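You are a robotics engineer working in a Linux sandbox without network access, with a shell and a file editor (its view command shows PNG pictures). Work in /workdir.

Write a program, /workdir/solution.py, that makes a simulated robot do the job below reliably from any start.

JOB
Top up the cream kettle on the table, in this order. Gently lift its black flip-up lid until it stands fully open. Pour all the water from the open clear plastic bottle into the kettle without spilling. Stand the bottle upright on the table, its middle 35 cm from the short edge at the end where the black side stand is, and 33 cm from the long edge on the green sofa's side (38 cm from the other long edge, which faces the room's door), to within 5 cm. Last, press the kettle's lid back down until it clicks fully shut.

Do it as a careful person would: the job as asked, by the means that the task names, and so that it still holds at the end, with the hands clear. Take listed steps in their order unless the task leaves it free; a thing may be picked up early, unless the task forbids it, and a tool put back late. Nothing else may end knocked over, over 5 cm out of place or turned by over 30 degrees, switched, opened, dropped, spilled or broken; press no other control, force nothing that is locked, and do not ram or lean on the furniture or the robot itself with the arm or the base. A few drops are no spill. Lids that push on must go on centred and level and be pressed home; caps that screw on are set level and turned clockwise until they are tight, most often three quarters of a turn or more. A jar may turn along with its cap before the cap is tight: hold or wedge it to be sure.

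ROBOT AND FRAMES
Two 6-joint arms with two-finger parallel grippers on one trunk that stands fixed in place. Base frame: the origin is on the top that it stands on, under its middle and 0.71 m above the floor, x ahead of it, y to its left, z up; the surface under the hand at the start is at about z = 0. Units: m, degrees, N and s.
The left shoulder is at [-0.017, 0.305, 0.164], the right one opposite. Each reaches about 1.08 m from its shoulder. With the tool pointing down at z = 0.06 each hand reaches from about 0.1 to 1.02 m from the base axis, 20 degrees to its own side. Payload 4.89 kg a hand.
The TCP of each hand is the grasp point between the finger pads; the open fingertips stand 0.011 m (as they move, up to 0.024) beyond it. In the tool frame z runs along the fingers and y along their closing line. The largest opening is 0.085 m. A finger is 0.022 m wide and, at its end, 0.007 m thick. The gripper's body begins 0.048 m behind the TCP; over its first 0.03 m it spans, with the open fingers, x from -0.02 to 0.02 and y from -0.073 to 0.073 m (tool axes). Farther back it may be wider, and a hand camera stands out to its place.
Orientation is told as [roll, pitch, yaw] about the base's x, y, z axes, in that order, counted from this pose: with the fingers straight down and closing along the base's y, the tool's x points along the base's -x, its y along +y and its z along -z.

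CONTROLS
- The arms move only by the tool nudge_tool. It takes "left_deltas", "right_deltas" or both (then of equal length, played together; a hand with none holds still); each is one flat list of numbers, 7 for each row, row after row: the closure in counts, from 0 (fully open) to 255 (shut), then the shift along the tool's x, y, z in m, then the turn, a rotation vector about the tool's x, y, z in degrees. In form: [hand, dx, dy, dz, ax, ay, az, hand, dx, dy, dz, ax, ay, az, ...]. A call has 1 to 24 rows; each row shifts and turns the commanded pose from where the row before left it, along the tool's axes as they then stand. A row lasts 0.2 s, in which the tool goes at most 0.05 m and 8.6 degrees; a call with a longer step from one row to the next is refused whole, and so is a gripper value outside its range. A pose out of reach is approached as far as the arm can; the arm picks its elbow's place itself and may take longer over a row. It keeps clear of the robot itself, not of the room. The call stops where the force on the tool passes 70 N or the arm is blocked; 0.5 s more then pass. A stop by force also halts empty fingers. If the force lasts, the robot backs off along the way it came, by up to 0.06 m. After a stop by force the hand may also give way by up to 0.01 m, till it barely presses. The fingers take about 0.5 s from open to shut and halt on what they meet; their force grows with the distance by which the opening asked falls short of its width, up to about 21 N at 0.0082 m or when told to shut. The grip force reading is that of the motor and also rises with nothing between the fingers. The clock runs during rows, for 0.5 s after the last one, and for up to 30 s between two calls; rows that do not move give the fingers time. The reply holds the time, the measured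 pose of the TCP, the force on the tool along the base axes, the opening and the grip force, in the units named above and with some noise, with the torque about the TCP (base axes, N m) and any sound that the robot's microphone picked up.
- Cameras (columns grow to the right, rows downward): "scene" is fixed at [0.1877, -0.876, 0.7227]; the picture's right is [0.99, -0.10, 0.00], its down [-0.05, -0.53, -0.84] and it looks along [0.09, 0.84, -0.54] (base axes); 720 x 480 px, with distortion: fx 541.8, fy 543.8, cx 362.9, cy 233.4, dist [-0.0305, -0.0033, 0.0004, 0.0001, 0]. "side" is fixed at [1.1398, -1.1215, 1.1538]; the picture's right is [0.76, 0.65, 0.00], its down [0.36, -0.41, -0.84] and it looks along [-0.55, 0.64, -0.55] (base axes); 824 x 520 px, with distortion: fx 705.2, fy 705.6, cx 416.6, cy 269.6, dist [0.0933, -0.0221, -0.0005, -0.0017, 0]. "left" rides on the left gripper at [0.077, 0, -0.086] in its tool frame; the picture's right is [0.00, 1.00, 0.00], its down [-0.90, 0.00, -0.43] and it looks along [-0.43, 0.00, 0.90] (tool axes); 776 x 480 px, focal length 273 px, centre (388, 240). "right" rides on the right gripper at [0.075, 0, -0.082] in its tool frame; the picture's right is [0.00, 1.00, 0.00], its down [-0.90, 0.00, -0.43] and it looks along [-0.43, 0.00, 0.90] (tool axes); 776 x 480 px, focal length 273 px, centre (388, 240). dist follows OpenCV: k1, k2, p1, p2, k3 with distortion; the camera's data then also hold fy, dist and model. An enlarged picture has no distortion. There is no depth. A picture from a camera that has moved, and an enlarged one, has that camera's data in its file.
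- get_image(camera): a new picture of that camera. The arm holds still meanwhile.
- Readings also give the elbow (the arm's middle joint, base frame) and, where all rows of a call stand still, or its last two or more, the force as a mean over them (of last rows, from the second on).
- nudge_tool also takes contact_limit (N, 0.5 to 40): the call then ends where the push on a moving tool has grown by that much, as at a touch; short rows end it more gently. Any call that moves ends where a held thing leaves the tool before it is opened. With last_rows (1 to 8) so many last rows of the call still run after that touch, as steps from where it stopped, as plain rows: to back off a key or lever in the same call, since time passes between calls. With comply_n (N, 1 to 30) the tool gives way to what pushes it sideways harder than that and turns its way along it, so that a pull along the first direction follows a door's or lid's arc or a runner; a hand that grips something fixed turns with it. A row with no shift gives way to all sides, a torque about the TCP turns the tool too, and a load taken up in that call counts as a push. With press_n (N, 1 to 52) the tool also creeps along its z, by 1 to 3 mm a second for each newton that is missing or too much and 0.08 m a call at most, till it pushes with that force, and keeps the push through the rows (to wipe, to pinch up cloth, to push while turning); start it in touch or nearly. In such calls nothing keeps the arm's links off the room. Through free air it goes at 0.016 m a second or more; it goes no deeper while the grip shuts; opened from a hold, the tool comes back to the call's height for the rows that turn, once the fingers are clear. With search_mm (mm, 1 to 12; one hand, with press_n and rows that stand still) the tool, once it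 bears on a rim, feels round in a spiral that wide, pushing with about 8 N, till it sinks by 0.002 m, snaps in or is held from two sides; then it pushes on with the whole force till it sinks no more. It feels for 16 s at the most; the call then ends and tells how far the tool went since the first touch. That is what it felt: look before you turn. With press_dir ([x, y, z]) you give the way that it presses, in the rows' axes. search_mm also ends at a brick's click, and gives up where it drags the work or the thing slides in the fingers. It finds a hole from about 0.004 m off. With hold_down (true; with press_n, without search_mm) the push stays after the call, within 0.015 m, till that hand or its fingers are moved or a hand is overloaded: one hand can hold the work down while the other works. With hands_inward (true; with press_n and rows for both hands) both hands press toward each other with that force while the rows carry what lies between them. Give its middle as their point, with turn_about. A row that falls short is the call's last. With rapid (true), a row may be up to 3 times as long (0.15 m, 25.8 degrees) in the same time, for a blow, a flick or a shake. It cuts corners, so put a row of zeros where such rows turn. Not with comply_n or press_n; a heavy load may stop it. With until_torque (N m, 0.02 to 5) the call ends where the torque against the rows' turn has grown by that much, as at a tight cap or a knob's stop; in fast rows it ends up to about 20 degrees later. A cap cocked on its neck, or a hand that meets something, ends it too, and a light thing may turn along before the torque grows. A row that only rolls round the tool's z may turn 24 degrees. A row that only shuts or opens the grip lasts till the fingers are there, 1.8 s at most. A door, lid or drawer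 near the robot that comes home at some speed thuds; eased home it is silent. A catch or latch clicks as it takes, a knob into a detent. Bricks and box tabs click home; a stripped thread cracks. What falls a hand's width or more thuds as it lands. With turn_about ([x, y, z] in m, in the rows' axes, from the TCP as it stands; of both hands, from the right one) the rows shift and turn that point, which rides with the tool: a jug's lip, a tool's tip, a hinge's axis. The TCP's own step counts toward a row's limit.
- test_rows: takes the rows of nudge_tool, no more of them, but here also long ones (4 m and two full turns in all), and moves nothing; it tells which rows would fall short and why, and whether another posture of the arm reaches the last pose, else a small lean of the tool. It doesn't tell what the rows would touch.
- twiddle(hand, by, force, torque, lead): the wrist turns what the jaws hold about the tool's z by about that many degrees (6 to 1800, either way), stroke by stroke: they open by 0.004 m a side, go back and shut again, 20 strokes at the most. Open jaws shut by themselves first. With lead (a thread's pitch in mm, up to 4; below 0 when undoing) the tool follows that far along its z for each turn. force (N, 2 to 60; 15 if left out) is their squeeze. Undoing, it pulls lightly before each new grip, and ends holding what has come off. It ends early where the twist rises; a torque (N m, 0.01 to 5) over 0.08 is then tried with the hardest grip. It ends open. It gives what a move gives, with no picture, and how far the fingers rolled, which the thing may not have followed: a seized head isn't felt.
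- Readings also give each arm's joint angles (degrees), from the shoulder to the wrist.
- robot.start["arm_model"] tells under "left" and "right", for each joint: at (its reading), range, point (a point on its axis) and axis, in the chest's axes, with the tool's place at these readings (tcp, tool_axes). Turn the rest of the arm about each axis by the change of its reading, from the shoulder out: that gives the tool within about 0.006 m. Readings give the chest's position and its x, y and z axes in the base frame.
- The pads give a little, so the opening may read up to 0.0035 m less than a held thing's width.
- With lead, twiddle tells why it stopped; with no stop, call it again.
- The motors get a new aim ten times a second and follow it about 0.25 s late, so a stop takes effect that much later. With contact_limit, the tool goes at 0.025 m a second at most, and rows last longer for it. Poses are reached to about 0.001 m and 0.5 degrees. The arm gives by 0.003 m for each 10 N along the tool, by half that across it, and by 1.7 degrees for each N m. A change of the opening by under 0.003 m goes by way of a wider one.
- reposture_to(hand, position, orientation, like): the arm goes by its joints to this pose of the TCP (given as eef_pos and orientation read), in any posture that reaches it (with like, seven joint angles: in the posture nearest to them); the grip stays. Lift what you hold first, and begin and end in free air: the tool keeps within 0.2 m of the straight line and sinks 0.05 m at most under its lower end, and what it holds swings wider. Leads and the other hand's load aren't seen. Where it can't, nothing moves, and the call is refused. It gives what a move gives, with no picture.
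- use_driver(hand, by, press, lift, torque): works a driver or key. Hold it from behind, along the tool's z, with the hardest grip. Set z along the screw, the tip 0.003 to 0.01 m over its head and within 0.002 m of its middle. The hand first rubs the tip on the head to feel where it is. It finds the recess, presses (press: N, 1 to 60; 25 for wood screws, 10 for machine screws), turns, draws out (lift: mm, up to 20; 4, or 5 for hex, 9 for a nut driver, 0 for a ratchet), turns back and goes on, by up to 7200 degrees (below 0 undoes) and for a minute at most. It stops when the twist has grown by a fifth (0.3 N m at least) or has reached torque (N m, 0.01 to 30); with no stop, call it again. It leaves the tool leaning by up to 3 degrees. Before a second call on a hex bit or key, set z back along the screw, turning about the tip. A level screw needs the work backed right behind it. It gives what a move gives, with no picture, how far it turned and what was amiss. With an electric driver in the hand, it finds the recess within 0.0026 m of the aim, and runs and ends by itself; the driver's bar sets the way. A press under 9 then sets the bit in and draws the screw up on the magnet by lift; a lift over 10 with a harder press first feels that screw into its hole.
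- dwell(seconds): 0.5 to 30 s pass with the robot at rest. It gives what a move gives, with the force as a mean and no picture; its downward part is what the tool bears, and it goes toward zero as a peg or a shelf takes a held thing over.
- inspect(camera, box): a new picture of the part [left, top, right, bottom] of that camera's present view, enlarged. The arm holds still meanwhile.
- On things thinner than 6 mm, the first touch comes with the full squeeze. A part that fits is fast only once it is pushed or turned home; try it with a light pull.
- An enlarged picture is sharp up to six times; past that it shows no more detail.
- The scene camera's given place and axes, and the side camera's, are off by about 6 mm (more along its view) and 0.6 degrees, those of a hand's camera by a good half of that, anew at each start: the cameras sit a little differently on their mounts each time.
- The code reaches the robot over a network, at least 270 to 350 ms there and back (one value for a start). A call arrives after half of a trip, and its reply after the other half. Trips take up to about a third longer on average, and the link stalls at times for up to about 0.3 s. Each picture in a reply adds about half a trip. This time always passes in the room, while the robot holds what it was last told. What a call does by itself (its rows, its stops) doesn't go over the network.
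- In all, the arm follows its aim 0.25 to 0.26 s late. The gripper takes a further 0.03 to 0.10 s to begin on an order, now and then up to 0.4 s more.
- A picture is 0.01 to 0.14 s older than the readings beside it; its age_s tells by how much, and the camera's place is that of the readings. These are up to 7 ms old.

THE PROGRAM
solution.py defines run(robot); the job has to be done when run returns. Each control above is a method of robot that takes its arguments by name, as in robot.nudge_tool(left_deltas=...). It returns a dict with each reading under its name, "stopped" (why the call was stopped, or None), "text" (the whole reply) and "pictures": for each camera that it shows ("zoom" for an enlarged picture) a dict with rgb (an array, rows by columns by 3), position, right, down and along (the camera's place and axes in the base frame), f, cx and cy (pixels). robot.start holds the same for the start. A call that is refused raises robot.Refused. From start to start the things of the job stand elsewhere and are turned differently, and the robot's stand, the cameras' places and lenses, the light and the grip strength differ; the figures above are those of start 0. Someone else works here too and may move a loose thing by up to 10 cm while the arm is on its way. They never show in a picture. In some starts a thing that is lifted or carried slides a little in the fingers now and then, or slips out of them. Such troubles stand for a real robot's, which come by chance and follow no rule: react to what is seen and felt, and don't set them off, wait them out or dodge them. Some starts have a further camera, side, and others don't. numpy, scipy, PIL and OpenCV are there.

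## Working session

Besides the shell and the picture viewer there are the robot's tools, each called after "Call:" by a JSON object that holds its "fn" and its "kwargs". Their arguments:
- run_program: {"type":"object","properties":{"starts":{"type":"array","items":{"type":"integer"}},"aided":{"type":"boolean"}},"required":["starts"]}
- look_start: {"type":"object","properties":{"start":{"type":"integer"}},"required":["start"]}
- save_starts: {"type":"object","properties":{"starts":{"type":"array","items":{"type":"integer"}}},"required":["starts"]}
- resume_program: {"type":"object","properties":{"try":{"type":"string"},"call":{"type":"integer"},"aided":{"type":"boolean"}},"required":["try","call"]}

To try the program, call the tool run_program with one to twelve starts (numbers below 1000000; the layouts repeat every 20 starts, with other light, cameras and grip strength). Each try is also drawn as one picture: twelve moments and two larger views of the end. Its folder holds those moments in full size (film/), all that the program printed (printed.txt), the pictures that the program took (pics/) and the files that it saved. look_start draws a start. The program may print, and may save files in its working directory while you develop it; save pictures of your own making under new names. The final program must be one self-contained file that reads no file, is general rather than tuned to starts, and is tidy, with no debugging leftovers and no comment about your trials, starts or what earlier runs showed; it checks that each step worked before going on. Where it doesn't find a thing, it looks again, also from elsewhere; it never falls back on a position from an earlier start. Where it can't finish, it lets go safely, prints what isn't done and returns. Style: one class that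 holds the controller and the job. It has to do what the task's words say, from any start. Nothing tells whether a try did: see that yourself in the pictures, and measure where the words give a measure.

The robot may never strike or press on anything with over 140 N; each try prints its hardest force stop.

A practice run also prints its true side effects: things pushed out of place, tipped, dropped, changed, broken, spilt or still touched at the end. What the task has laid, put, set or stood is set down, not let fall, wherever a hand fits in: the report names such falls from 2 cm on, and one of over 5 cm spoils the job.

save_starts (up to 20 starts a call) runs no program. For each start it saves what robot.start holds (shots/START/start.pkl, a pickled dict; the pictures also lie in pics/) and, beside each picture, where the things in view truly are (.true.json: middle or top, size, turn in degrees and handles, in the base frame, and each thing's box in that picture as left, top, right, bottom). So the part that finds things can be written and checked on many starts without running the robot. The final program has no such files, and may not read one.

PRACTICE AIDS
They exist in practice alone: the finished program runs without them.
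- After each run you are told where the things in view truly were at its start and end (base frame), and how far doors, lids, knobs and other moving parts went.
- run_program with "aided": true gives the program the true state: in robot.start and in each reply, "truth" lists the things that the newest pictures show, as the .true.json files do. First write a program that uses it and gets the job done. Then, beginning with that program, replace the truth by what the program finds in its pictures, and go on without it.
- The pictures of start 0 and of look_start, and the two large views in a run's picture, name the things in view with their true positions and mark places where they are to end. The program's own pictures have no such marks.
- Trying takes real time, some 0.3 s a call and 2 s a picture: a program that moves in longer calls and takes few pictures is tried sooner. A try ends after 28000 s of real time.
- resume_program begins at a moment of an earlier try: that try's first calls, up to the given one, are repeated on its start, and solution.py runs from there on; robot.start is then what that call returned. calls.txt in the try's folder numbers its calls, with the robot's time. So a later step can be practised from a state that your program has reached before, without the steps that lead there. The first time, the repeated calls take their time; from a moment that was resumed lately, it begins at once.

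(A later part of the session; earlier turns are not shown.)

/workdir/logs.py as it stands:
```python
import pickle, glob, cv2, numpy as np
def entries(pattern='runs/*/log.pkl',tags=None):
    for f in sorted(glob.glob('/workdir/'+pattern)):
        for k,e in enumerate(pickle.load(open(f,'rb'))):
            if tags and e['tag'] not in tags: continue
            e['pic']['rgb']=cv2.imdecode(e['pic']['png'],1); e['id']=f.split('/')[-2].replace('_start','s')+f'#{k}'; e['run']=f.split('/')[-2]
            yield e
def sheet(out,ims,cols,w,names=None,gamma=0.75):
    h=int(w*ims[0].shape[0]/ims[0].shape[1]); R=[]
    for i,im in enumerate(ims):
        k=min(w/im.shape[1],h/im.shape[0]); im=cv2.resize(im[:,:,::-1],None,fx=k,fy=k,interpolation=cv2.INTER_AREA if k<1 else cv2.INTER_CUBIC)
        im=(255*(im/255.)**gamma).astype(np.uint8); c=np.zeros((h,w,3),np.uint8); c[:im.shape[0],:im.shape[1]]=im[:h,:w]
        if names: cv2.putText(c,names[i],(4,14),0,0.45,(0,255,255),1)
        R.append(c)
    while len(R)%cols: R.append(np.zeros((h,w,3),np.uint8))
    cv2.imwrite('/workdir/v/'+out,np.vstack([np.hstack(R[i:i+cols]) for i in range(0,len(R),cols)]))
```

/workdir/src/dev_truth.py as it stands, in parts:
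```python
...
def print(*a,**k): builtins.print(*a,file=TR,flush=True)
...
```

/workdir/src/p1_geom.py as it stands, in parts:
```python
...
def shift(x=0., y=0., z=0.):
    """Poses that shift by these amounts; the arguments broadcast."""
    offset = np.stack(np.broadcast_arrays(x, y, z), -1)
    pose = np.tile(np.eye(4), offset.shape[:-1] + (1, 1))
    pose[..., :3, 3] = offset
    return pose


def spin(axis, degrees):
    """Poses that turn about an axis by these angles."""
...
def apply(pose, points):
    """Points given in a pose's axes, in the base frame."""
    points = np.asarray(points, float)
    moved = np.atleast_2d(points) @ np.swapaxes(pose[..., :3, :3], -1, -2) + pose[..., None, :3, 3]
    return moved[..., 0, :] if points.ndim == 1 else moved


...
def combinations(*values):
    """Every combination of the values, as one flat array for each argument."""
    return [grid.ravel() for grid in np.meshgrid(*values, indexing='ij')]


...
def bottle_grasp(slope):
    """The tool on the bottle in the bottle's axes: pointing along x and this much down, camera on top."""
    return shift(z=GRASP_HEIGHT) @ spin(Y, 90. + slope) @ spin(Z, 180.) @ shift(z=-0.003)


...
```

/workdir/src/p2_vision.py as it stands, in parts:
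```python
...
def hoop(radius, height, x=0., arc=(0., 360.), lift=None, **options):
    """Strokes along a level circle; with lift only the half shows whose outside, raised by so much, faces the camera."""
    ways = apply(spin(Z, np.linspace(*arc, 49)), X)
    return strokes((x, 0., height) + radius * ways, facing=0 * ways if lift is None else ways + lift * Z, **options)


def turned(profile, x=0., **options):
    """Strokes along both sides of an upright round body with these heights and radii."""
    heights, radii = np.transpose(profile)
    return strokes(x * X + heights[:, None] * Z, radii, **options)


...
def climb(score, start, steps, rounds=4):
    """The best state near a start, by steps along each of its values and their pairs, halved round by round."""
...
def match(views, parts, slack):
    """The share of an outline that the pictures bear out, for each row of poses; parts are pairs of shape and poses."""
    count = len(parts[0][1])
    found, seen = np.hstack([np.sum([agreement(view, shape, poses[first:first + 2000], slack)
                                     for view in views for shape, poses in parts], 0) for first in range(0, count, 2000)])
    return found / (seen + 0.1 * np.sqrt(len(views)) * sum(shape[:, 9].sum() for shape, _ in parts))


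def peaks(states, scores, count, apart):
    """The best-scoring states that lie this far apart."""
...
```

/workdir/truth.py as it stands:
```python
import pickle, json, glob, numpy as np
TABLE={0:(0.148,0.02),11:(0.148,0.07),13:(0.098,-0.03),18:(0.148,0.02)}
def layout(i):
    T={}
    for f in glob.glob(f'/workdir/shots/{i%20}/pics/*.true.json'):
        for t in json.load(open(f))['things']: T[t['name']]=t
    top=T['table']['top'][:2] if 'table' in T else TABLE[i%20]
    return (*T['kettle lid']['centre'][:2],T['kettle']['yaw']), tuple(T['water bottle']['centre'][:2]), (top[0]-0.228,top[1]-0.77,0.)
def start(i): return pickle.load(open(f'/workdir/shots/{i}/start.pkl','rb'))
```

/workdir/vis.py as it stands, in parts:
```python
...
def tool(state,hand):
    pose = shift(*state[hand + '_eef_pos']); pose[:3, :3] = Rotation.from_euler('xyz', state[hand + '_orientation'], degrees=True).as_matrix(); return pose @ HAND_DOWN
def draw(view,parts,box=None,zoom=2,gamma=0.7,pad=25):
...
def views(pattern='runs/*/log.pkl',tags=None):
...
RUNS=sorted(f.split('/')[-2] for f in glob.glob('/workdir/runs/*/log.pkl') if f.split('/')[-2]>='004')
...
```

```bash
cd /workdir && cat > t7.py <<'E'
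from vis import *
np.set_printoptions(precision=3,suppress=True,linewidth=200)
HELD=np.vstack([turned([(0.112, 0.0325), (0.136, 0.0318), (0.188, 0.0125)], spacing=0.004),hoop(0.0325, 0.1113, spacing=0.004), hoop(0.0325, 0.0665, spacing=0.008), hoop(0.0155, 0.2005, spacing=0.005),hoop(0.0155, 0.1975, spacing=0.005,lift=0)])
ims=[];names=[]
for r in RUNS[int(sys.argv[1])::2]:
  for e in views(f'runs/{r}/log.pkl',('load',)):
    v=e['v']; t=time.time(); h=e['cam']; T=tool(e['state'],h); v['screen'][:]=9; v['screen'][395:]=0
    L=e['load'][h]; slope=np.degrees(np.arctan2(-L[2,2],L[0,2])); N=np.linalg.inv(bottle_grasp(round(slope)))
    P=lambda s:T@shift(*s.T[:3])@spin(Y,s.T[3])@N
    sc=lambda s,sl=0.0005:match([v],[(HELD,P(s))],sl)
    G=np.transpose(combinations(np.arange(-.051,.03,.003),0,np.arange(-.021,.025,.003),np.arange(-15,16,2.5)))
    F=[climb(sc,climb(lambda s:sc(s,.001),g,(.002,.001,.002,1.5),2),(.001,.0005,.001,1),2) for g in peaks(G,sc(G,.0015),6,(.006,1,.006,5))]
    S=sc(np.array(F)); f=F[S.argmax()]; B=e['T']['water bottle']; p=P(f)
    err=apply(np.linalg.inv(T),apply(p,(0,0,.1065)))-apply(np.linalg.inv(T),B['centre'])
    print(e['id'],'fit',(f*[1e3,1e3,1e3,1]).round(1),'err',(err*1e3).round(1),'tilt',B['tilt'],round(np.degrees(np.arccos(p[2,2])),1),np.sort(S)[::-1].round(2),round(time.time()-t,1),flush=True)
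    if r in('005_start3','006_start38'): ims.append(draw(v,[(HELD,p)],(188,0,588,480),1.3)); names.append(e['id'])
if ims: sheet(f'a{sys.argv[1]}.jpg',ims,5,390,names,gamma=1)
E
export OMP_NUM_THREADS=1 OPENBLAS_NUM_THREADS=1; (python3 t7.py 0 >/tmp/a.txt 2>&1 & python3 t7.py 1 > /tmp/b.txt 2>&1; wait); sort /tmp/a.txt /tmp/b.txt | cut -c1-130; ls v/a?.jpg
```

```text
004s1#12 fit [-2.5 -0.2  7.5  1.5] err [-3.4 -0.4  5.5] tilt 1 1.5 [0.53 0.53 0.52 0.49 0.4  0.39] 1.6
004s1#13 fit [-3.   0.5  8.5  4. ] err [-3.3  0.9  5.9] tilt 0 3.8 [0.51 0.51 0.5  0.5  0.5  0.43] 1.2
004s1#15 fit [-3.   1.   6.   2.2] err [-3.8  0.9  4.7] tilt 55 55.0 [0.46 0.46 0.46 0.46 0.38 0.32] 0.9
004s1#21 fit [-2.5  0.2  5.   1.8] err [-4.2  0.4  5.5] tilt 0 1.9 [0.52 0.51 0.51 0.42 0.42 0.42] 0.9
005s0#12 fit [-1.   0.   2.5 -0.5] err [-1.9 -0.2  2.3] tilt 0 0.3 [0.53 0.49 0.49 0.47 0.43 0.4 ] 1.3
005s0#13 fit [-1.  -0.5  2.5  0.5] err [-1.1  0.1  1.9] tilt 0 0.5 [0.56 0.56 0.56 0.44 0.43 0.42] 1.1
005s0#15 fit [-1.   0.   2.5 -0.2] err [-1.5  0.6  2.6] tilt 55 54.9 [0.54 0.54 0.54 0.54 0.49 0.4 ] 1.1
005s0#18 fit [-0.5  0.   2.5  0.5] err [-1.3 -0.4  2.4] tilt 0 0.2 [0.55 0.49 0.49 0.45 0.44 0.42] 0.9
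005s2#12 fit [-1.5  0.   6.5  2.2] err [-2.2  0.4  3.9] tilt 0 2.3 [0.57 0.57 0.57 0.44 0.4  0.37] 0.8
005s2#13 fit [-2.   0.   3.5  2. ] err [-1.6 -0.5  2.1] tilt 1 1.9 [0.57 0.57 0.57 0.42 0.42 0.41] 0.8
005s2#15 fit [-1.5 -0.2  2.   1.2] err [-0.5 -0.9  1.1] tilt 55 55.0 [0.53 0.52 0.52 0.52 0.36 0.33] 0.6
005s2#18 fit [-2.5  0.2  4.5  2.8] err [-2.1  0.1  2.6] tilt 1 3.0 [0.57 0.57 0.57 0.42 0.42 0.42] 0.7
005s3#12 fit [-25.   -0.8   8.5   1.5] err [-1.1 -0.4  2.9] tilt 1 1.3 [0.53 0.53 0.47 0.45 0.44 0.42] 0.8
005s3#13 fit [-24.5  -0.5   8.    1.5] err [-1.  -0.8  1.9] tilt 0 1.3 [0.55 0.45 0.45 0.44 0.43 0.42] 0.6
005s3#15 fit [-30.   -1.    6.    3.2] err [-0.4 -0.5  1.8] tilt 55 55.2 [0.48 0.45 0.44 0.42 0.41 0.4 ] 0.7
005s3#18 fit [-27.   -0.8  -5.    3.2] err [-1.1 -0.3  2.5] tilt 2 3.1 [0.53 0.51 0.46 0.46 0.46 0.43] 0.7
005s4#12 fit [-2.5  0.   5.   1.5] err [-2.3 -0.1  3.8] tilt 0 1.7 [0.58 0.58 0.58 0.58 0.58 0.58] 0.8
005s4#13 fit [-3.5  0.   3.5  1.8] err [-2.1  0.3  3.5] tilt 1 1.7 [0.62 0.62 0.62 0.47 0.43 0.39] 0.7
005s4#15 fit [-4.   0.2  3.   1.2] err [-2.5 -0.2  3.4] tilt 55 55.5 [0.57 0.57 0.57 0.57 0.57 0.44] 0.7
005s4#18 fit [-4.5  0.8  3.5  2. ] err [-2.6  0.7  3.8] tilt 0 2.3 [0.58 0.58 0.58 0.58 0.44 0.38] 0.5
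005s5#12 fit [-2.  -0.2  6.5  2. ] err [-3.  -0.1  4.2] tilt 1 1.6 [0.49 0.49 0.49 0.38 0.37 0.35] 0.6
005s5#13 fit [-3.   0.5  6.5  1.8] err [-2.5 -0.2  5. ] tilt 0 1.9 [0.51 0.51 0.5  0.5  0.41 0.4 ] 0.6
005s5#15 fit [-2.  -0.2  6.   2. ] err [-2.7 -0.5  3.7] tilt 55 54.2 [0.52 0.52 0.52 0.52 0.37 0.36] 0.7
005s5#18 fit [-1.5  0.   5.5  1.5] err [-2.4 -0.4  4.2] tilt 0 1.5 [0.49 0.47 0.47 0.41 0.41 0.38] 0.7
005s6#12 fit [-1.5 -0.2  3.5 -0.5] err [-0.9 -0.3  2.6] tilt 0 0.5 [0.51 0.51 0.51 0.51 0.4  0.38] 0.6
005s6#13 fit [-12.5  -0.5   1.5   4.2] err [-1.2 -0.3  2.5] tilt 4 4.4 [0.55 0.54 0.5  0.5  0.48 0.41] 0.6
005s6#15 fit [-14.   -0.2   5.    7. ] err [-3.6 -0.1  4. ] tilt 55 55.2 [0.47 0.47 0.43 0.42 0.4  0.39] 0.5
005s6#18 fit [-18.   -0.8  -4.5  -3. ] err [-0.1 -1.1  6. ] tilt 3 3.2 [0.52 0.51 0.51 0.5  0.43 0.41] 0.5
006s27#13 fit [-0.5 -0.2  4.5 -1.2] err [-0.6  0.   4.5] tilt 1 1.5 [0.52 0.52 0.51 0.41 0.41 0.38] 0.6
006s27#14 fit [-0.5 -0.2  1.5 -0.2] err [-0.6 -1.1  1.3] tilt 1 0.6 [0.5  0.5  0.48 0.48 0.43 0.42] 0.5
006s27#16 fit [-1.  -1.2  4.   1.8] err [-1.6 -1.1  3.5] tilt 55 54.9 [0.5  0.49 0.46 0.4  0.4  0.33] 0.5
006s27#18 fit [ 0.  -1.2  2.5  0.5] err [-1.  -1.9  1.8] tilt 85 84.8 [0.45 0.45 0.45 0.44 0.36 0.33] 0.6
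006s27#20 fit [ 0.  -1.   3.   1.2] err [-0.9 -1.3  1.7] tilt 122 122.2 [0.48 0.41 0.41 0.35 0.34 0.34] 0.6
006s27#22 fit [-1.  -1.   4.   1.5] err [-1.4 -1.4  2.4] tilt 0 1.7 [0.5  0.49 0.45 0.45 0.43 0.38] 0.5
006s29#13 fit [-5.  -0.2  6.   2. ] err [-3.3  0.1  4.3] tilt 1 1.9 [0.61 0.61 0.57 0.45 0.43 0.4 ] 0.5
006s29#14 fit [-5.  -0.5  5.5  1.8] err [-3.  -0.3  4.4] tilt 1 1.9 [0.56 0.56 0.56 0.56 0.43 0.38] 0.6
006s29#16 fit [-5.   0.   5.5  1.8] err [-3.5  0.5  4.4] tilt 55 54.9 [0.59 0.59 0.59 0.59 0.59 0.43] 0.7
006s29#18 fit [-5.  -0.5  5.5  2. ] err [-4.  -0.2  4.3] tilt 85 84.8 [0.4  0.4  0.4  0.3  0.29 0.29] 0.6
006s29#20 fit [-5.  -0.8  6.   2. ] err [-3.9 -0.9  4.8] tilt 123 122.3 [0.48 0.48 0.43 0.38 0.36 0.33] 0.7
006s29#22 fit [-5.  -0.5  6.5  2.2] err [-3.4 -0.8  4.7] tilt 0 2.3 [0.56 0.56 0.56 0.55 0.42 0.41] 0.9
006s30#13 fit [-1.5 -0.8  3.5  1.5] err [-2.3 -1.   4. ] tilt 0 1.6 [0.56 0.56 0.56 0.41 0.38 0.37] 0.6
006s30#14 fit [-1.5 -0.5  3.   1.8] err [-2.1 -0.9  2.9] tilt 1 1.5 [0.54 0.51 0.51 0.41 0.41 0.38] 0.6
006s30#16 fit [-4.5 -0.5  2.   2.5] err [-2.1 -0.8  3.1] tilt 55 55.1 [0.48 0.43 0.37 0.32 0.32 0.3 ] 0.5
006s30#18 fit [-5.  -1.   2.5  3.5] err [-2.3 -0.5  3.1] tilt 85 85.3 [0.4  0.4  0.34 0.32 0.3  0.26] 0.6
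006s30#20 fit [-4.5 -1.2  1.   2.2] err [-2.  -1.5  2.1] tilt 122 122.0 [0.48 0.47 0.44 0.37 0.32 0.31] 0.7
006s30#22 fit [-5.5 -1.   3.5  3.8] err [-2.8 -1.   3.8] tilt 2 4.0 [0.53 0.53 0.47 0.47 0.44 0.41] 0.8
006s31#13 fit [-3.  -0.2  6.5  1.5] err [-2.3 -0.3  3.2] tilt 0 1.8 [0.54 0.54 0.54 0.54 0.54 0.4 ] 0.8
006s31#14 fit [-3.5  0.2  4.   1.5] err [-2.3  0.4  3. ] tilt 1 1.5 [0.55 0.55 0.55 0.4  0.39 0.37] 0.7
006s31#16 fit [-3.   0.5  4.   2. ] err [-1.7  1.1  3. ] tilt 54 54.7 [0.5  0.5  0.5  0.5  0.37 0.35] 0.7
006s31#18 fit [-2.5  0.8  3.5  1.8] err [-1.   0.6  2.3] tilt 85 85.1 [0.4  0.4  0.32 0.3  0.3  0.3 ] 0.6
006s31#20 fit [-2.5  1.   5.   3.2] err [-0.9  0.4  3.5] tilt 122 122.1 [0.48 0.46 0.4  0.39 0.38 0.35] 0.6
006s31#22 fit [-8.   0.2 -0.5  2.8] err [-3.   0.3  3.4] tilt 1 2.7 [0.5  0.5  0.49 0.44 0.43 0.4 ] 0.5
006s32#13 fit [-1.5  1.   3.5 -0.5] err [-0.8  0.9  3.1] tilt 1 0.6 [0.56 0.55 0.55 0.5  0.49 0.45] 0.8
006s32#14 fit [-11.   -0.2   5.5   2.8] err [-1.2  0.1  4.2] tilt 3 2.5 [0.57 0.57 0.57 0.56 0.51 0.47] 0.8
006s32#16 fit [-12.    0.    8.    7.2] err [-3.1 -0.3  4.8] tilt 52 48.0 [0.49 0.48 0.48 0.48 0.48 0.43] 0.7
006s32#18 fit [-11.5   0.2  -1.5  -1.5] err [-1.4 -0.1 -0.2] tilt 83 86.8 [0.44 0.44 0.42 0.42 0.41 0.41] 0.7
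006s32#20 fit [-9.   0.2 -0.  -2. ] err [-0.9  0.5  0.7] tilt 123 124.3 [0.52 0.49 0.49 0.49 0.47 0.44] 0.6
006s32#22 fit [-12.    0.5   3.   -1.2] err [-1.5  0.1  4.9] tilt 1 1.6 [0.55 0.55 0.55 0.54 0.54 0.49] 0.7
006s33#13 fit [-1.  -1.   2.   0.2] err [-1.5 -0.9  2.3] tilt 1 0.2 [0.55 0.55 0.55 0.42 0.37 0.37] 0.5
006s33#14 fit [-2.  -0.5  1.   0.5] err [-1.5 -0.3  0.9] tilt 1 0.3 [0.54 0.53 0.53 0.53 0.41 0.41] 0.6
006s33#16 fit [-2.  -1.2  1.5  0.5] err [-1.2 -1.6  2.1] tilt 55 54.8 [0.52 0.51 0.37 0.36 0.36 0.33] 0.5
006s33#18 fit [-1.5 -1.   0.5  0.2] err [-0.3 -0.8  0.9] tilt 85 84.9 [0.44 0.44 0.38 0.32 0.32 0.32] 0.5
006s33#20 fit [-1.  -1.2  1.   0.2] err [-0.4 -0.8  0.8] tilt 123 122.5 [0.52 0.46 0.46 0.46 0.38 0.36] 0.6
006s33#22 fit [-3.  -0.5  3.   1.5] err [-2.3 -0.5  3.2] tilt 0 1.9 [0.5  0.5  0.5  0.5  0.41 0.4 ] 0.5
006s34#13 fit [-2.5 -0.2  5.   2. ] err [-3.  -0.1  3.4] tilt 1 2.1 [0.57 0.57 0.57 0.46 0.4  0.4 ] 0.7
006s34#14 fit [-2.5 -0.5  4.5  1.2] err [-2.8  0.2  3.4] tilt 0 1.4 [0.56 0.56 0.56 0.47 0.47 0.39] 0.8
006s34#16 fit [-2.  -0.2  3.   0.5] err [-2.3 -0.4  1.9] tilt 55 54.7 [0.52 0.52 0.52 0.52 0.52 0.39] 0.5
006s34#18 fit [-1.5 -0.5  3.   0.8] err [-1.5 -0.8  2.2] tilt 85 84.6 [0.44 0.44 0.44 0.35 0.35 0.32] 0.5
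006s34#20 fit [-1.5 -0.2  3.5  1.5] err [-2.2 -0.1  2.2] tilt 122 121.6 [0.47 0.4  0.4  0.37 0.36 0.34] 0.5
006s34#22 fit [-3.  -0.2  1.5  0.2] err [-1.8 -0.3  3.4] tilt 1 0.3 [0.53 0.52 0.43 0.42 0.41 0.41] 0.5
006s35#13 fit [-3.   0.8  4.   0.8] err [-2.2  1.3  4.5] tilt 0 0.8 [0.55 0.54 0.54 0.53 0.53 0.43] 0.6
006s35#14 fit [-3.   0.5  3.  -0.2] err [-1.8  0.9  3.9] tilt 0 0.6 [0.53 0.53 0.52 0.52 0.52 0.5 ] 0.6
006s35#16 fit [-3.   0.5  4.   2.5] err [-3.   0.4  3.1] tilt 55 54.2 [0.51 0.5  0.5  0.47 0.46 0.41] 0.5
006s35#18 fit [-2.5  0.   2.   0. ] err [-2.   0.6  2.7] tilt 85 85.1 [0.43 0.39 0.39 0.38 0.37 0.35] 0.5
006s35#20 fit [-1.5  0.2  1.  -1.5] err [-0.4  0.3  2.4] tilt 122 122.5 [0.45 0.42 0.38 0.36 0.36 0.33] 0.5
006s35#22 fit [-3.   0.2  3.   2. ] err [-2.4  0.2  3.4] tilt 0 1.9 [0.53 0.52 0.52 0.49 0.48 0.42] 0.5
006s36#13 fit [-3.  -0.2  5.   1.2] err [-1.6 -0.8  3.3] tilt 1 1.4 [0.49 0.49 0.47 0.47 0.43 0.4 ] 0.5
006s36#14 fit [-2.5  0.   3.5  0.8] err [-1.3 -0.1  2.7] tilt 1 0.6 [0.5  0.5  0.5  0.4  0.38 0.35] 0.5
006s36#16 fit [-3.  -0.8  4.   0.5] err [-1.3 -0.6  2.8] tilt 55 54.7 [0.5  0.49 0.49 0.48 0.34 0.31] 0.5
006s36#18 fit [-2.   0.2  2.5 -0.2] err [-0.6  0.2  2. ] tilt 85 85.0 [0.43 0.43 0.42 0.36 0.29 0.28] 0.5
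006s36#20 fit [-3.   0.8  6.   2.5] err [-1.9  0.5  3.3] tilt 122 121.1 [0.49 0.49 0.49 0.41 0.4  0.4 ] 0.5
006s36#22 fit [-3.   0.2  4.   1.2] err [-1.8  0.6  2.2] tilt 0 1.5 [0.48 0.48 0.46 0.4  0.39 0.37] 0.5
006s37#13 fit [-0.5  0.2  5.5  1. ] err [-0.8  0.8  3. ] tilt 0 0.9 [0.56 0.56 0.56 0.56 0.37 0.35] 0.5
006s37#14 fit [-1.  -0.8  6.   1.2] err [-1.1 -0.5  3.5] tilt 0 1.6 [0.56 0.56 0.56 0.56 0.4  0.38] 0.5
006s37#16 fit [-0.5  0.   6.5  2. ] err [-1.7  0.3  3.5] tilt 55 54.7 [0.54 0.53 0.41 0.41 0.38 0.33] 0.5
006s37#18 fit [-0.5  0.5  6.   1.5] err [-1.4  0.7  3. ] tilt 85 85.0 [0.45 0.45 0.45 0.36 0.29 0.28] 0.6
006s37#20 fit [0.  0.5 5.  1. ] err [-0.9  0.8  2.8] tilt 122 122.0 [0.52 0.52 0.52 0.46 0.41 0.4 ] 0.6
006s37#22 fit [-1.  -0.5  7.   2.5] err [-1.8 -1.1  3.9] tilt 0 2.4 [0.55 0.55 0.55 0.54 0.47 0.38] 0.5
006s38#13 fit [-11.   -0.2   3.    6.2] err [-1.   0.7  1.8] tilt 6 6.6 [0.54 0.53 0.47 0.46 0.44 0.44] 0.5
006s38#14 fit [-11.    0.    3.    6.2] err [-1.6  0.3  2.6] tilt 6 6.6 [0.54 0.54 0.54 0.5  0.47 0.46] 0.5
006s38#16 fit [-12.   -1.2   4.5   7.8] err [-2.7 -0.8  3.4] tilt 54 53.5 [0.51 0.51 0.45 0.45 0.41 0.37] 0.5
006s38#18 fit [-11.   -0.5   4.    7.8] err [-1.8 -0.5  2.6] tilt 84 83.2 [0.45 0.43 0.37 0.37 0.37 0.36] 0.5
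006s38#20 fit [-8.5  0.2  3.5  5.5] err [-1.6  0.2  2.7] tilt 122 120.7 [0.52 0.51 0.51 0.44 0.44 0.38] 0.5
006s38#22 fit [-9.   0.2  2.   4.2] err [-1.7  0.3  1.6] tilt 2 4.1 [0.52 0.52 0.47 0.46 0.46 0.39] 0.5
v/a0.jpg
v/a1.jpg
```

```bash
cd /workdir && cat src/p1_geom.py
```

```text
"""Top up the kettle: lift its lid, pour the bottle into it, stand the bottle at its place, shut the lid.

Lengths are in metres, angles in degrees, poses are 4 x 4 matrices in the base frame.
"""
import cv2
import numpy as np
from scipy.spatial.distance import cdist
from scipy.spatial.transform import Rotation

X, Y, Z = np.eye(3)

# The right arm; the left one is its mirror image.
OTHER = {'left': 'right', 'right': 'left'}
MIRROR = {'left': np.array([1., -1., 1.]), 'right': np.ones(3)}
ARM_BASE = np.array([0.06, -0.42, 0.164])
UPPER_ARM, FOREARM, WRIST_OFFSET, WRIST, TOOL = 0.425, 0.392, 0.134, 0.1, 0.242
JOINT_LOW = np.array([-100., -70., 16., -60., 20., -170.])
JOINT_HIGH = np.array([130., 100., 156., 265., 160., 170.])
JOINT_WEIGHT = np.array([1.0, 1.0, 0.8, 0.5, 0.4, 0.25])
FOLDED = np.array([-15., 48., 33., 90.])
HAND_DOWN = np.diag([-1., 1., -1., 1.])
HAND_CAMERA = np.array([0.077, 0., -0.086])
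FULL_OPENING = 0.085
MARGIN = 0.02

# The kettle: origin at the middle of its foot, x toward its handle.
RIM_HEIGHT, LID_RADIUS = 0.197, 0.059
HINGE = np.array([0.061, 0., 0.199])
KNOB = np.array([-0.0135, 0., 0.222])
KNOB_WIDTH, KNOB_DEPTH = 0.024, 0.015
LID_OPEN = 82.

# The bottle: origin at the middle of its foot.
BOTTLE_HEIGHT, BOTTLE_RADIUS, MOUTH_RADIUS = 0.213, 0.032, 0.012
GRASP_HEIGHT, GRASP_SLOPES, CARRY_HEIGHT = 0.08, (12., 24.), 0.035

# The table: origin at the corner between the sofa's side and the side stand's end.
TABLE_OUTLINE = np.array([[0., 0.], [0.54, 0.], [0.71, 0.15], [0.71, 1.39], [0.54, 1.54], [0., 1.54]])
GOAL_ON_TABLE = np.array([0.33, 0.35, 0.])

# A pour: the bottle's tilt, its lip's distance before the kettle's middle, and the lip's height.
POUR = np.array([[0, 0.140, 0.330], [20, 0.095, 0.315], [40, 0.050, 0.295], [55, 0.024, 0.278], [70, 0.020, 0.256],
                 [80, 0.020, 0.243], [90, 0.020, 0.232], [105, 0.018, 0.222], [122, 0.016, 0.218]])
DRY_TILT, LAST_TILT = 55., POUR[-1, 0]


def shift(x=0., y=0., z=0.):
    """Poses that shift by these amounts; the arguments broadcast."""
    offset = np.stack(np.broadcast_arrays(x, y, z), -1)
    pose = np.tile(np.eye(4), offset.shape[:-1] + (1, 1))
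    pose[..., :3, 3] = offset
    return pose


def spin(axis, degrees):
    """Poses that turn about an axis by these angles."""
    angle = np.radians(np.asarray(degrees, float))[..., None, None]
    cross = np.cross(np.eye(3), axis)
    pose = np.tile(np.eye(4), angle.shape[:-2] + (1, 1))
    pose[..., :3, :3] += np.sin(angle) * cross + (1 - np.cos(angle)) * cross @ cross
    return pose


def standing(x, y, yaw=0.):
    """The pose of a thing that stands on the table."""
    return shift(x, y) @ spin(Z, yaw)


def apply(pose, points):
    """Points given in a pose's axes, in the base frame."""
    points = np.asarray(points, float)
    moved = np.atleast_2d(points) @ np.swapaxes(pose[..., :3, :3], -1, -2) + pose[..., None, :3, 3]
    return moved[..., 0, :] if points.ndim == 1 else moved


def unit(vectors):
    return vectors / np.maximum(np.linalg.norm(vectors, axis=-1, keepdims=True), 1e-12)


def wrap(degrees, low=-180.):
    return (degrees - low) % 360. + low


def combinations(*values):
    """Every combination of the values, as one flat array for each argument."""
    return [grid.ravel() for grid in np.meshgrid(*values, indexing='ij')]


def lid_pose(angle):
    """What opening the lid by this angle does to its points, in the kettle's axes."""
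    return shift(*HINGE) @ spin(Y, angle) @ shift(*-HINGE)


def knob_grasp(angle, lean, roll):
    """The tool on the knob in the kettle's axes: closing along the hinge, leaning toward the handle."""
    knob = np.moveaxis(apply(lid_pose(angle), KNOB), -1, 0)
    return shift(*knob) @ spin(Y, lean) @ HAND_DOWN @ spin(Z, roll) @ shift(z=-KNOB_DEPTH)


def bottle_grasp(slope):
    """The tool on the bottle in the bottle's axes: pointing along x and this much down, camera on top."""
    return shift(z=GRASP_HEIGHT) @ spin(Y, 90. + slope) @ spin(Z, 180.) @ shift(z=-0.003)


def pouring(tilt, twist):
    """The bottle's poses in a pour along +x over the origin, turned by twist about its own axis."""
    before, height = (np.interp(tilt, POUR[:, 0], column) for column in POUR.T[1:])
    return shift(-before, 0., height) @ spin(Y, tilt) @ shift(-MOUTH_RADIUS, 0., -BOTTLE_HEIGHT) @ spin(Z, twist)


def arm_chain(joints):
    """The right arm's elbow, forearm end, wrist centre, and the axes that the links lie along."""
    q = np.radians(joints)[..., None]
    out = np.cos(q[:, 0]) * X + np.sin(q[:, 0]) * Y
    across = np.cross(Z, out)
    forearm, hand = q[:, 1] + q[:, 2], q[:, 1] + q[:, 2] - q[:, 3]
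    elbow = ARM_BASE + UPPER_ARM * (np.sin(q[:, 1]) * out + np.cos(q[:, 1]) * Z)
    end = elbow + FOREARM * (np.sin(forearm) * out + np.cos(forearm) * Z)
    link = np.cos(hand) * out - np.sin(hand) * Z
    tool_z = np.cos(q[:, 4]) * across - np.sin(q[:, 4]) * np.cross(link, across)
    tool_x = -np.cos(q[:, 5]) * link - np.sin(q[:, 5]) * np.cross(tool_z, link)
    return elbow, end, end + WRIST_OFFSET * across + WRIST * link, across, link, tool_x, tool_z


def forward(hand, joints):
    """The tool's poses at these rows of joint angles."""
    _, _, wrist, _, _, tool_x, tool_z = (v * MIRROR[hand] for v in arm_chain(np.atleast_2d(joints)))
    pose = shift(*(wrist + TOOL * tool_z).T)
    pose[:, :3, :3] = np.stack([tool_x, np.cross(tool_z, tool_x), tool_z], -1)
    return pose


def inverse(hand, poses):
    """Joint angles for these tool poses, elbow up and wrist unflipped; NaN where there are none."""
    tool_x, tool_z, tip = (poses[..., :3, i] * MIRROR[hand] for i in (0, 2, 3))
    wrist = tip - TOOL * tool_z - ARM_BASE
    dot = lambda a, b: np.sum(a * b, -1)
    with np.errstate(invalid='ignore', divide='ignore'):
        q1 = np.arctan2(wrist[..., 1], wrist[..., 0]) - np.arcsin(WRIST_OFFSET / np.hypot(wrist[..., 0], wrist[..., 1]))
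        out = np.cos(q1)[..., None] * X + np.sin(q1)[..., None] * Y
        q5 = np.arccos(dot(tool_z, np.cross(Z, out)))
        pitch = np.arctan2(-dot(tool_z, out), -tool_z[..., 2])
        link = np.cos(pitch)[..., None] * out - np.sin(pitch)[..., None] * Z
        reach, height = dot(wrist - WRIST * link, out), (wrist - WRIST * link)[..., 2]
        q3 = np.arccos((reach ** 2 + height ** 2 - UPPER_ARM ** 2 - FOREARM ** 2) / (2 * UPPER_ARM * FOREARM))
        q2 = np.arctan2(reach, height) - np.arctan2(FOREARM * np.sin(q3), UPPER_ARM + FOREARM * np.cos(q3))
        q6 = np.arctan2(-dot(tool_x, np.cross(tool_z, link)), -dot(tool_x, link))
        joints = np.degrees(np.stack([q1, q2, q3, q2 + q3 - pitch, q5, q6], -1))
        joints = wrap(joints, (JOINT_LOW + JOINT_HIGH) / 2 - 180.)
        joints[~np.all((joints >= JOINT_LOW) & (joints <= JOINT_HIGH), -1)] = np.nan
    return joints


def stiffness(joints):
    """By how many degrees the elbow or the wrist comes too near to straight for easy steering."""
    return np.maximum(42. - np.nan_to_num(np.minimum(joints[..., 2], joints[..., 4])), 0.)


def arm_balls(hand, joints, opening, load=None):
    """Balls that wrap the arm: centres for each row of joint angles, radii, and the part each belongs to.

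    load is the pose of a held bottle in the tool's axes.
    """
    joints = np.atleast_2d(joints)
    elbow, end, wrist, across, link, _, tool_z = arm_chain(joints)
    base, up = np.broadcast_to(ARM_BASE, elbow.shape), np.broadcast_to(Z, elbow.shape)
    links = [('base', base, up, (-0.14, -0.09, -0.04, 0.015), 0.065),
             ('shoulder', base, across, (0.07, 0.115, 0.157), 0.061),
             ('upper', base + 0.138 * across, elbow - base, np.linspace(0.09, 0.9, 10), 0.054),
             ('elbow', elbow, across, (0.01, 0.08, 0.15), 0.064),
             ('forearm', elbow + 0.007 * across, end - elbow, np.linspace(0.17, 0.9, 8), 0.045),
             ('wrist 1', end, across, (-0.012, 0.04, 0.09), 0.046),
             ('wrist 2', wrist, link, (-0.115, -0.06), 0.046),
             ('wrist 3', wrist, tool_z, (-0.015, 0.03, 0.075), 0.046)]
    balls = [(part, (origin + along * way) * MIRROR[hand], radius)
             for part, origin, way, places, radius in links for along in places]
    on_tool = [('hand', (0., 0., -0.125), 0.044), ('hand', (0., 0., -0.085), 0.042),
               ('hand', (0.08, 0., -0.095), 0.026), ('hand', (0.05, 0., -0.11), 0.015),
               ('hand', (-0.04, 0., -0.093), 0.028)]
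    for side in (-1, 1):
        on_tool += [('hand', (0., side * 0.052, -0.078), 0.022), ('hand', (0., side * (0.014 + opening / 2), -0.04), 0.022),
                    ('hand', (0., side * (0.005 + opening / 2), -0.012), 0.014),
                    ('hand', (0., side * (0.004 + opening / 2), 0.008), 0.014)]
    if load is not None:
        on_tool += [('load', apply(load, height * Z), radius) for height, radius in
                    ((0.018, 0.037), (0.052, 0.036), (0.086, 0.036), (0.12, 0.035), (0.15, 0.028), (0.175, 0.02), (0.2, 0.017))]
    tool = forward(hand, joints)
    balls += [(part, apply(tool, point), radius) for part, point, radius in on_tool]
    parts, centres, radii = zip(*balls)
    return np.stack(centres, 1), np.array(radii), np.array(parts)


def cylinder_distance(points, start, end, radius):
    """How far the points lie outside a cylinder."""
    start, end = np.asarray(start), np.asarray(end)
    length = np.linalg.norm(end - start)
    offset = points - (start + end) / 2
    along = offset @ ((end - start) / length)
    radial = np.sqrt(np.maximum(np.einsum('...i,...i', offset, offset) - along ** 2, 0.)) - radius
    axial = np.abs(along) - length / 2
    return np.hypot(np.maximum(radial, 0.), np.maximum(axial, 0.)) + np.minimum(np.maximum(radial, axial), 0.)


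def find_route(start, goal, low, high, weight, is_free, rng):
    """A short free path between two states, as closely spaced states; None if none is found.

    A random tree grows from each end till the two meet; then the path is straightened.
    """
    def line(a, b):
        return np.linspace(a, b, int(np.linalg.norm((b - a) * weight) / 1.5) + 2)

    def grow(tree, toward):
        nearest = min(tree, key=lambda path: np.linalg.norm((path[-1] - toward) * weight))
        states = line(nearest[-1], toward)
        blocked = np.flatnonzero(~is_free(states))
        reached = states[1:max(blocked[0] - 1, 0)] if len(blocked) else states[1:]
        if len(reached):
            tree.append(np.vstack([nearest, reached]))
        return len(reached) > 0, len(blocked) == 0

    def connect():
        trees = [start[None]], [goal[None]]
        for attempt in range(500):
            own, far = trees[attempt % 2], trees[1 - attempt % 2]
            toward = own[rng.integers(len(own))][-1] + rng.normal(size=len(start)) * 18. / weight
            if grow(own, np.clip(toward, low, high))[0] and grow(far, own[-1][-1])[1]:
                return straighten(np.vstack([trees[0][-1], trees[1][-1][-2::-1]]))
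        return None

    def straighten(path):
        for _ in range(70):
            first, last = np.sort(rng.choice(len(path), 2, replace=False))
            cut = line(path[first], path[last])
            if len(cut) < last - first + 1 and is_free(cut).all():
                path = np.vstack([path[:first], cut, path[last + 1:]])
        return path

    if is_free(line(start, goal)).all():
        return line(start, goal)
    path = connect()
    return path if path is None else min((way for way in (path, connect(), connect()) if way is not None), key=len)


def eased_rows(poses, step, turn):
    """Rows of shifts and turns that lead through the poses, in calls that start and end softly."""
    def difference(a, b):
        relative = np.linalg.inv(a) @ b
        return relative[:, :3, 3], Rotation.from_matrix(relative[:, :3, :3]).as_rotvec(degrees=True)

    shifts, turns = difference(poses[:-1], poses[1:])
    effort = np.maximum(np.linalg.norm(shifts, axis=1) / step, np.linalg.norm(turns, axis=1) / turn) + 1e-6
    marks = np.concatenate([[0.], np.cumsum(effort)])
    calls = int(marks[-1] / 20) + 1
    count = int(marks[-1] / calls) + 4
    speeds = np.minimum(1., np.minimum(np.arange(1, count + 1), np.arange(count, 0, -1)) / 3)
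    stops = np.concatenate([[0.], np.cumsum(np.tile(speeds, calls))])
    place = np.interp(stops / stops[-1] * marks[-1], marks, np.arange(len(poses)))
    index = np.minimum(place.astype(int), len(poses) - 2)
    share = (place - index)[:, None]
    between = shift(*(share * shifts[index]).T)
    between[:, :3, :3] = Rotation.from_rotvec(share * turns[index], degrees=True).as_matrix()
    samples = poses[index] @ between
    return np.split(np.hstack(difference(samples[:-1], samples[1:])), calls)
```

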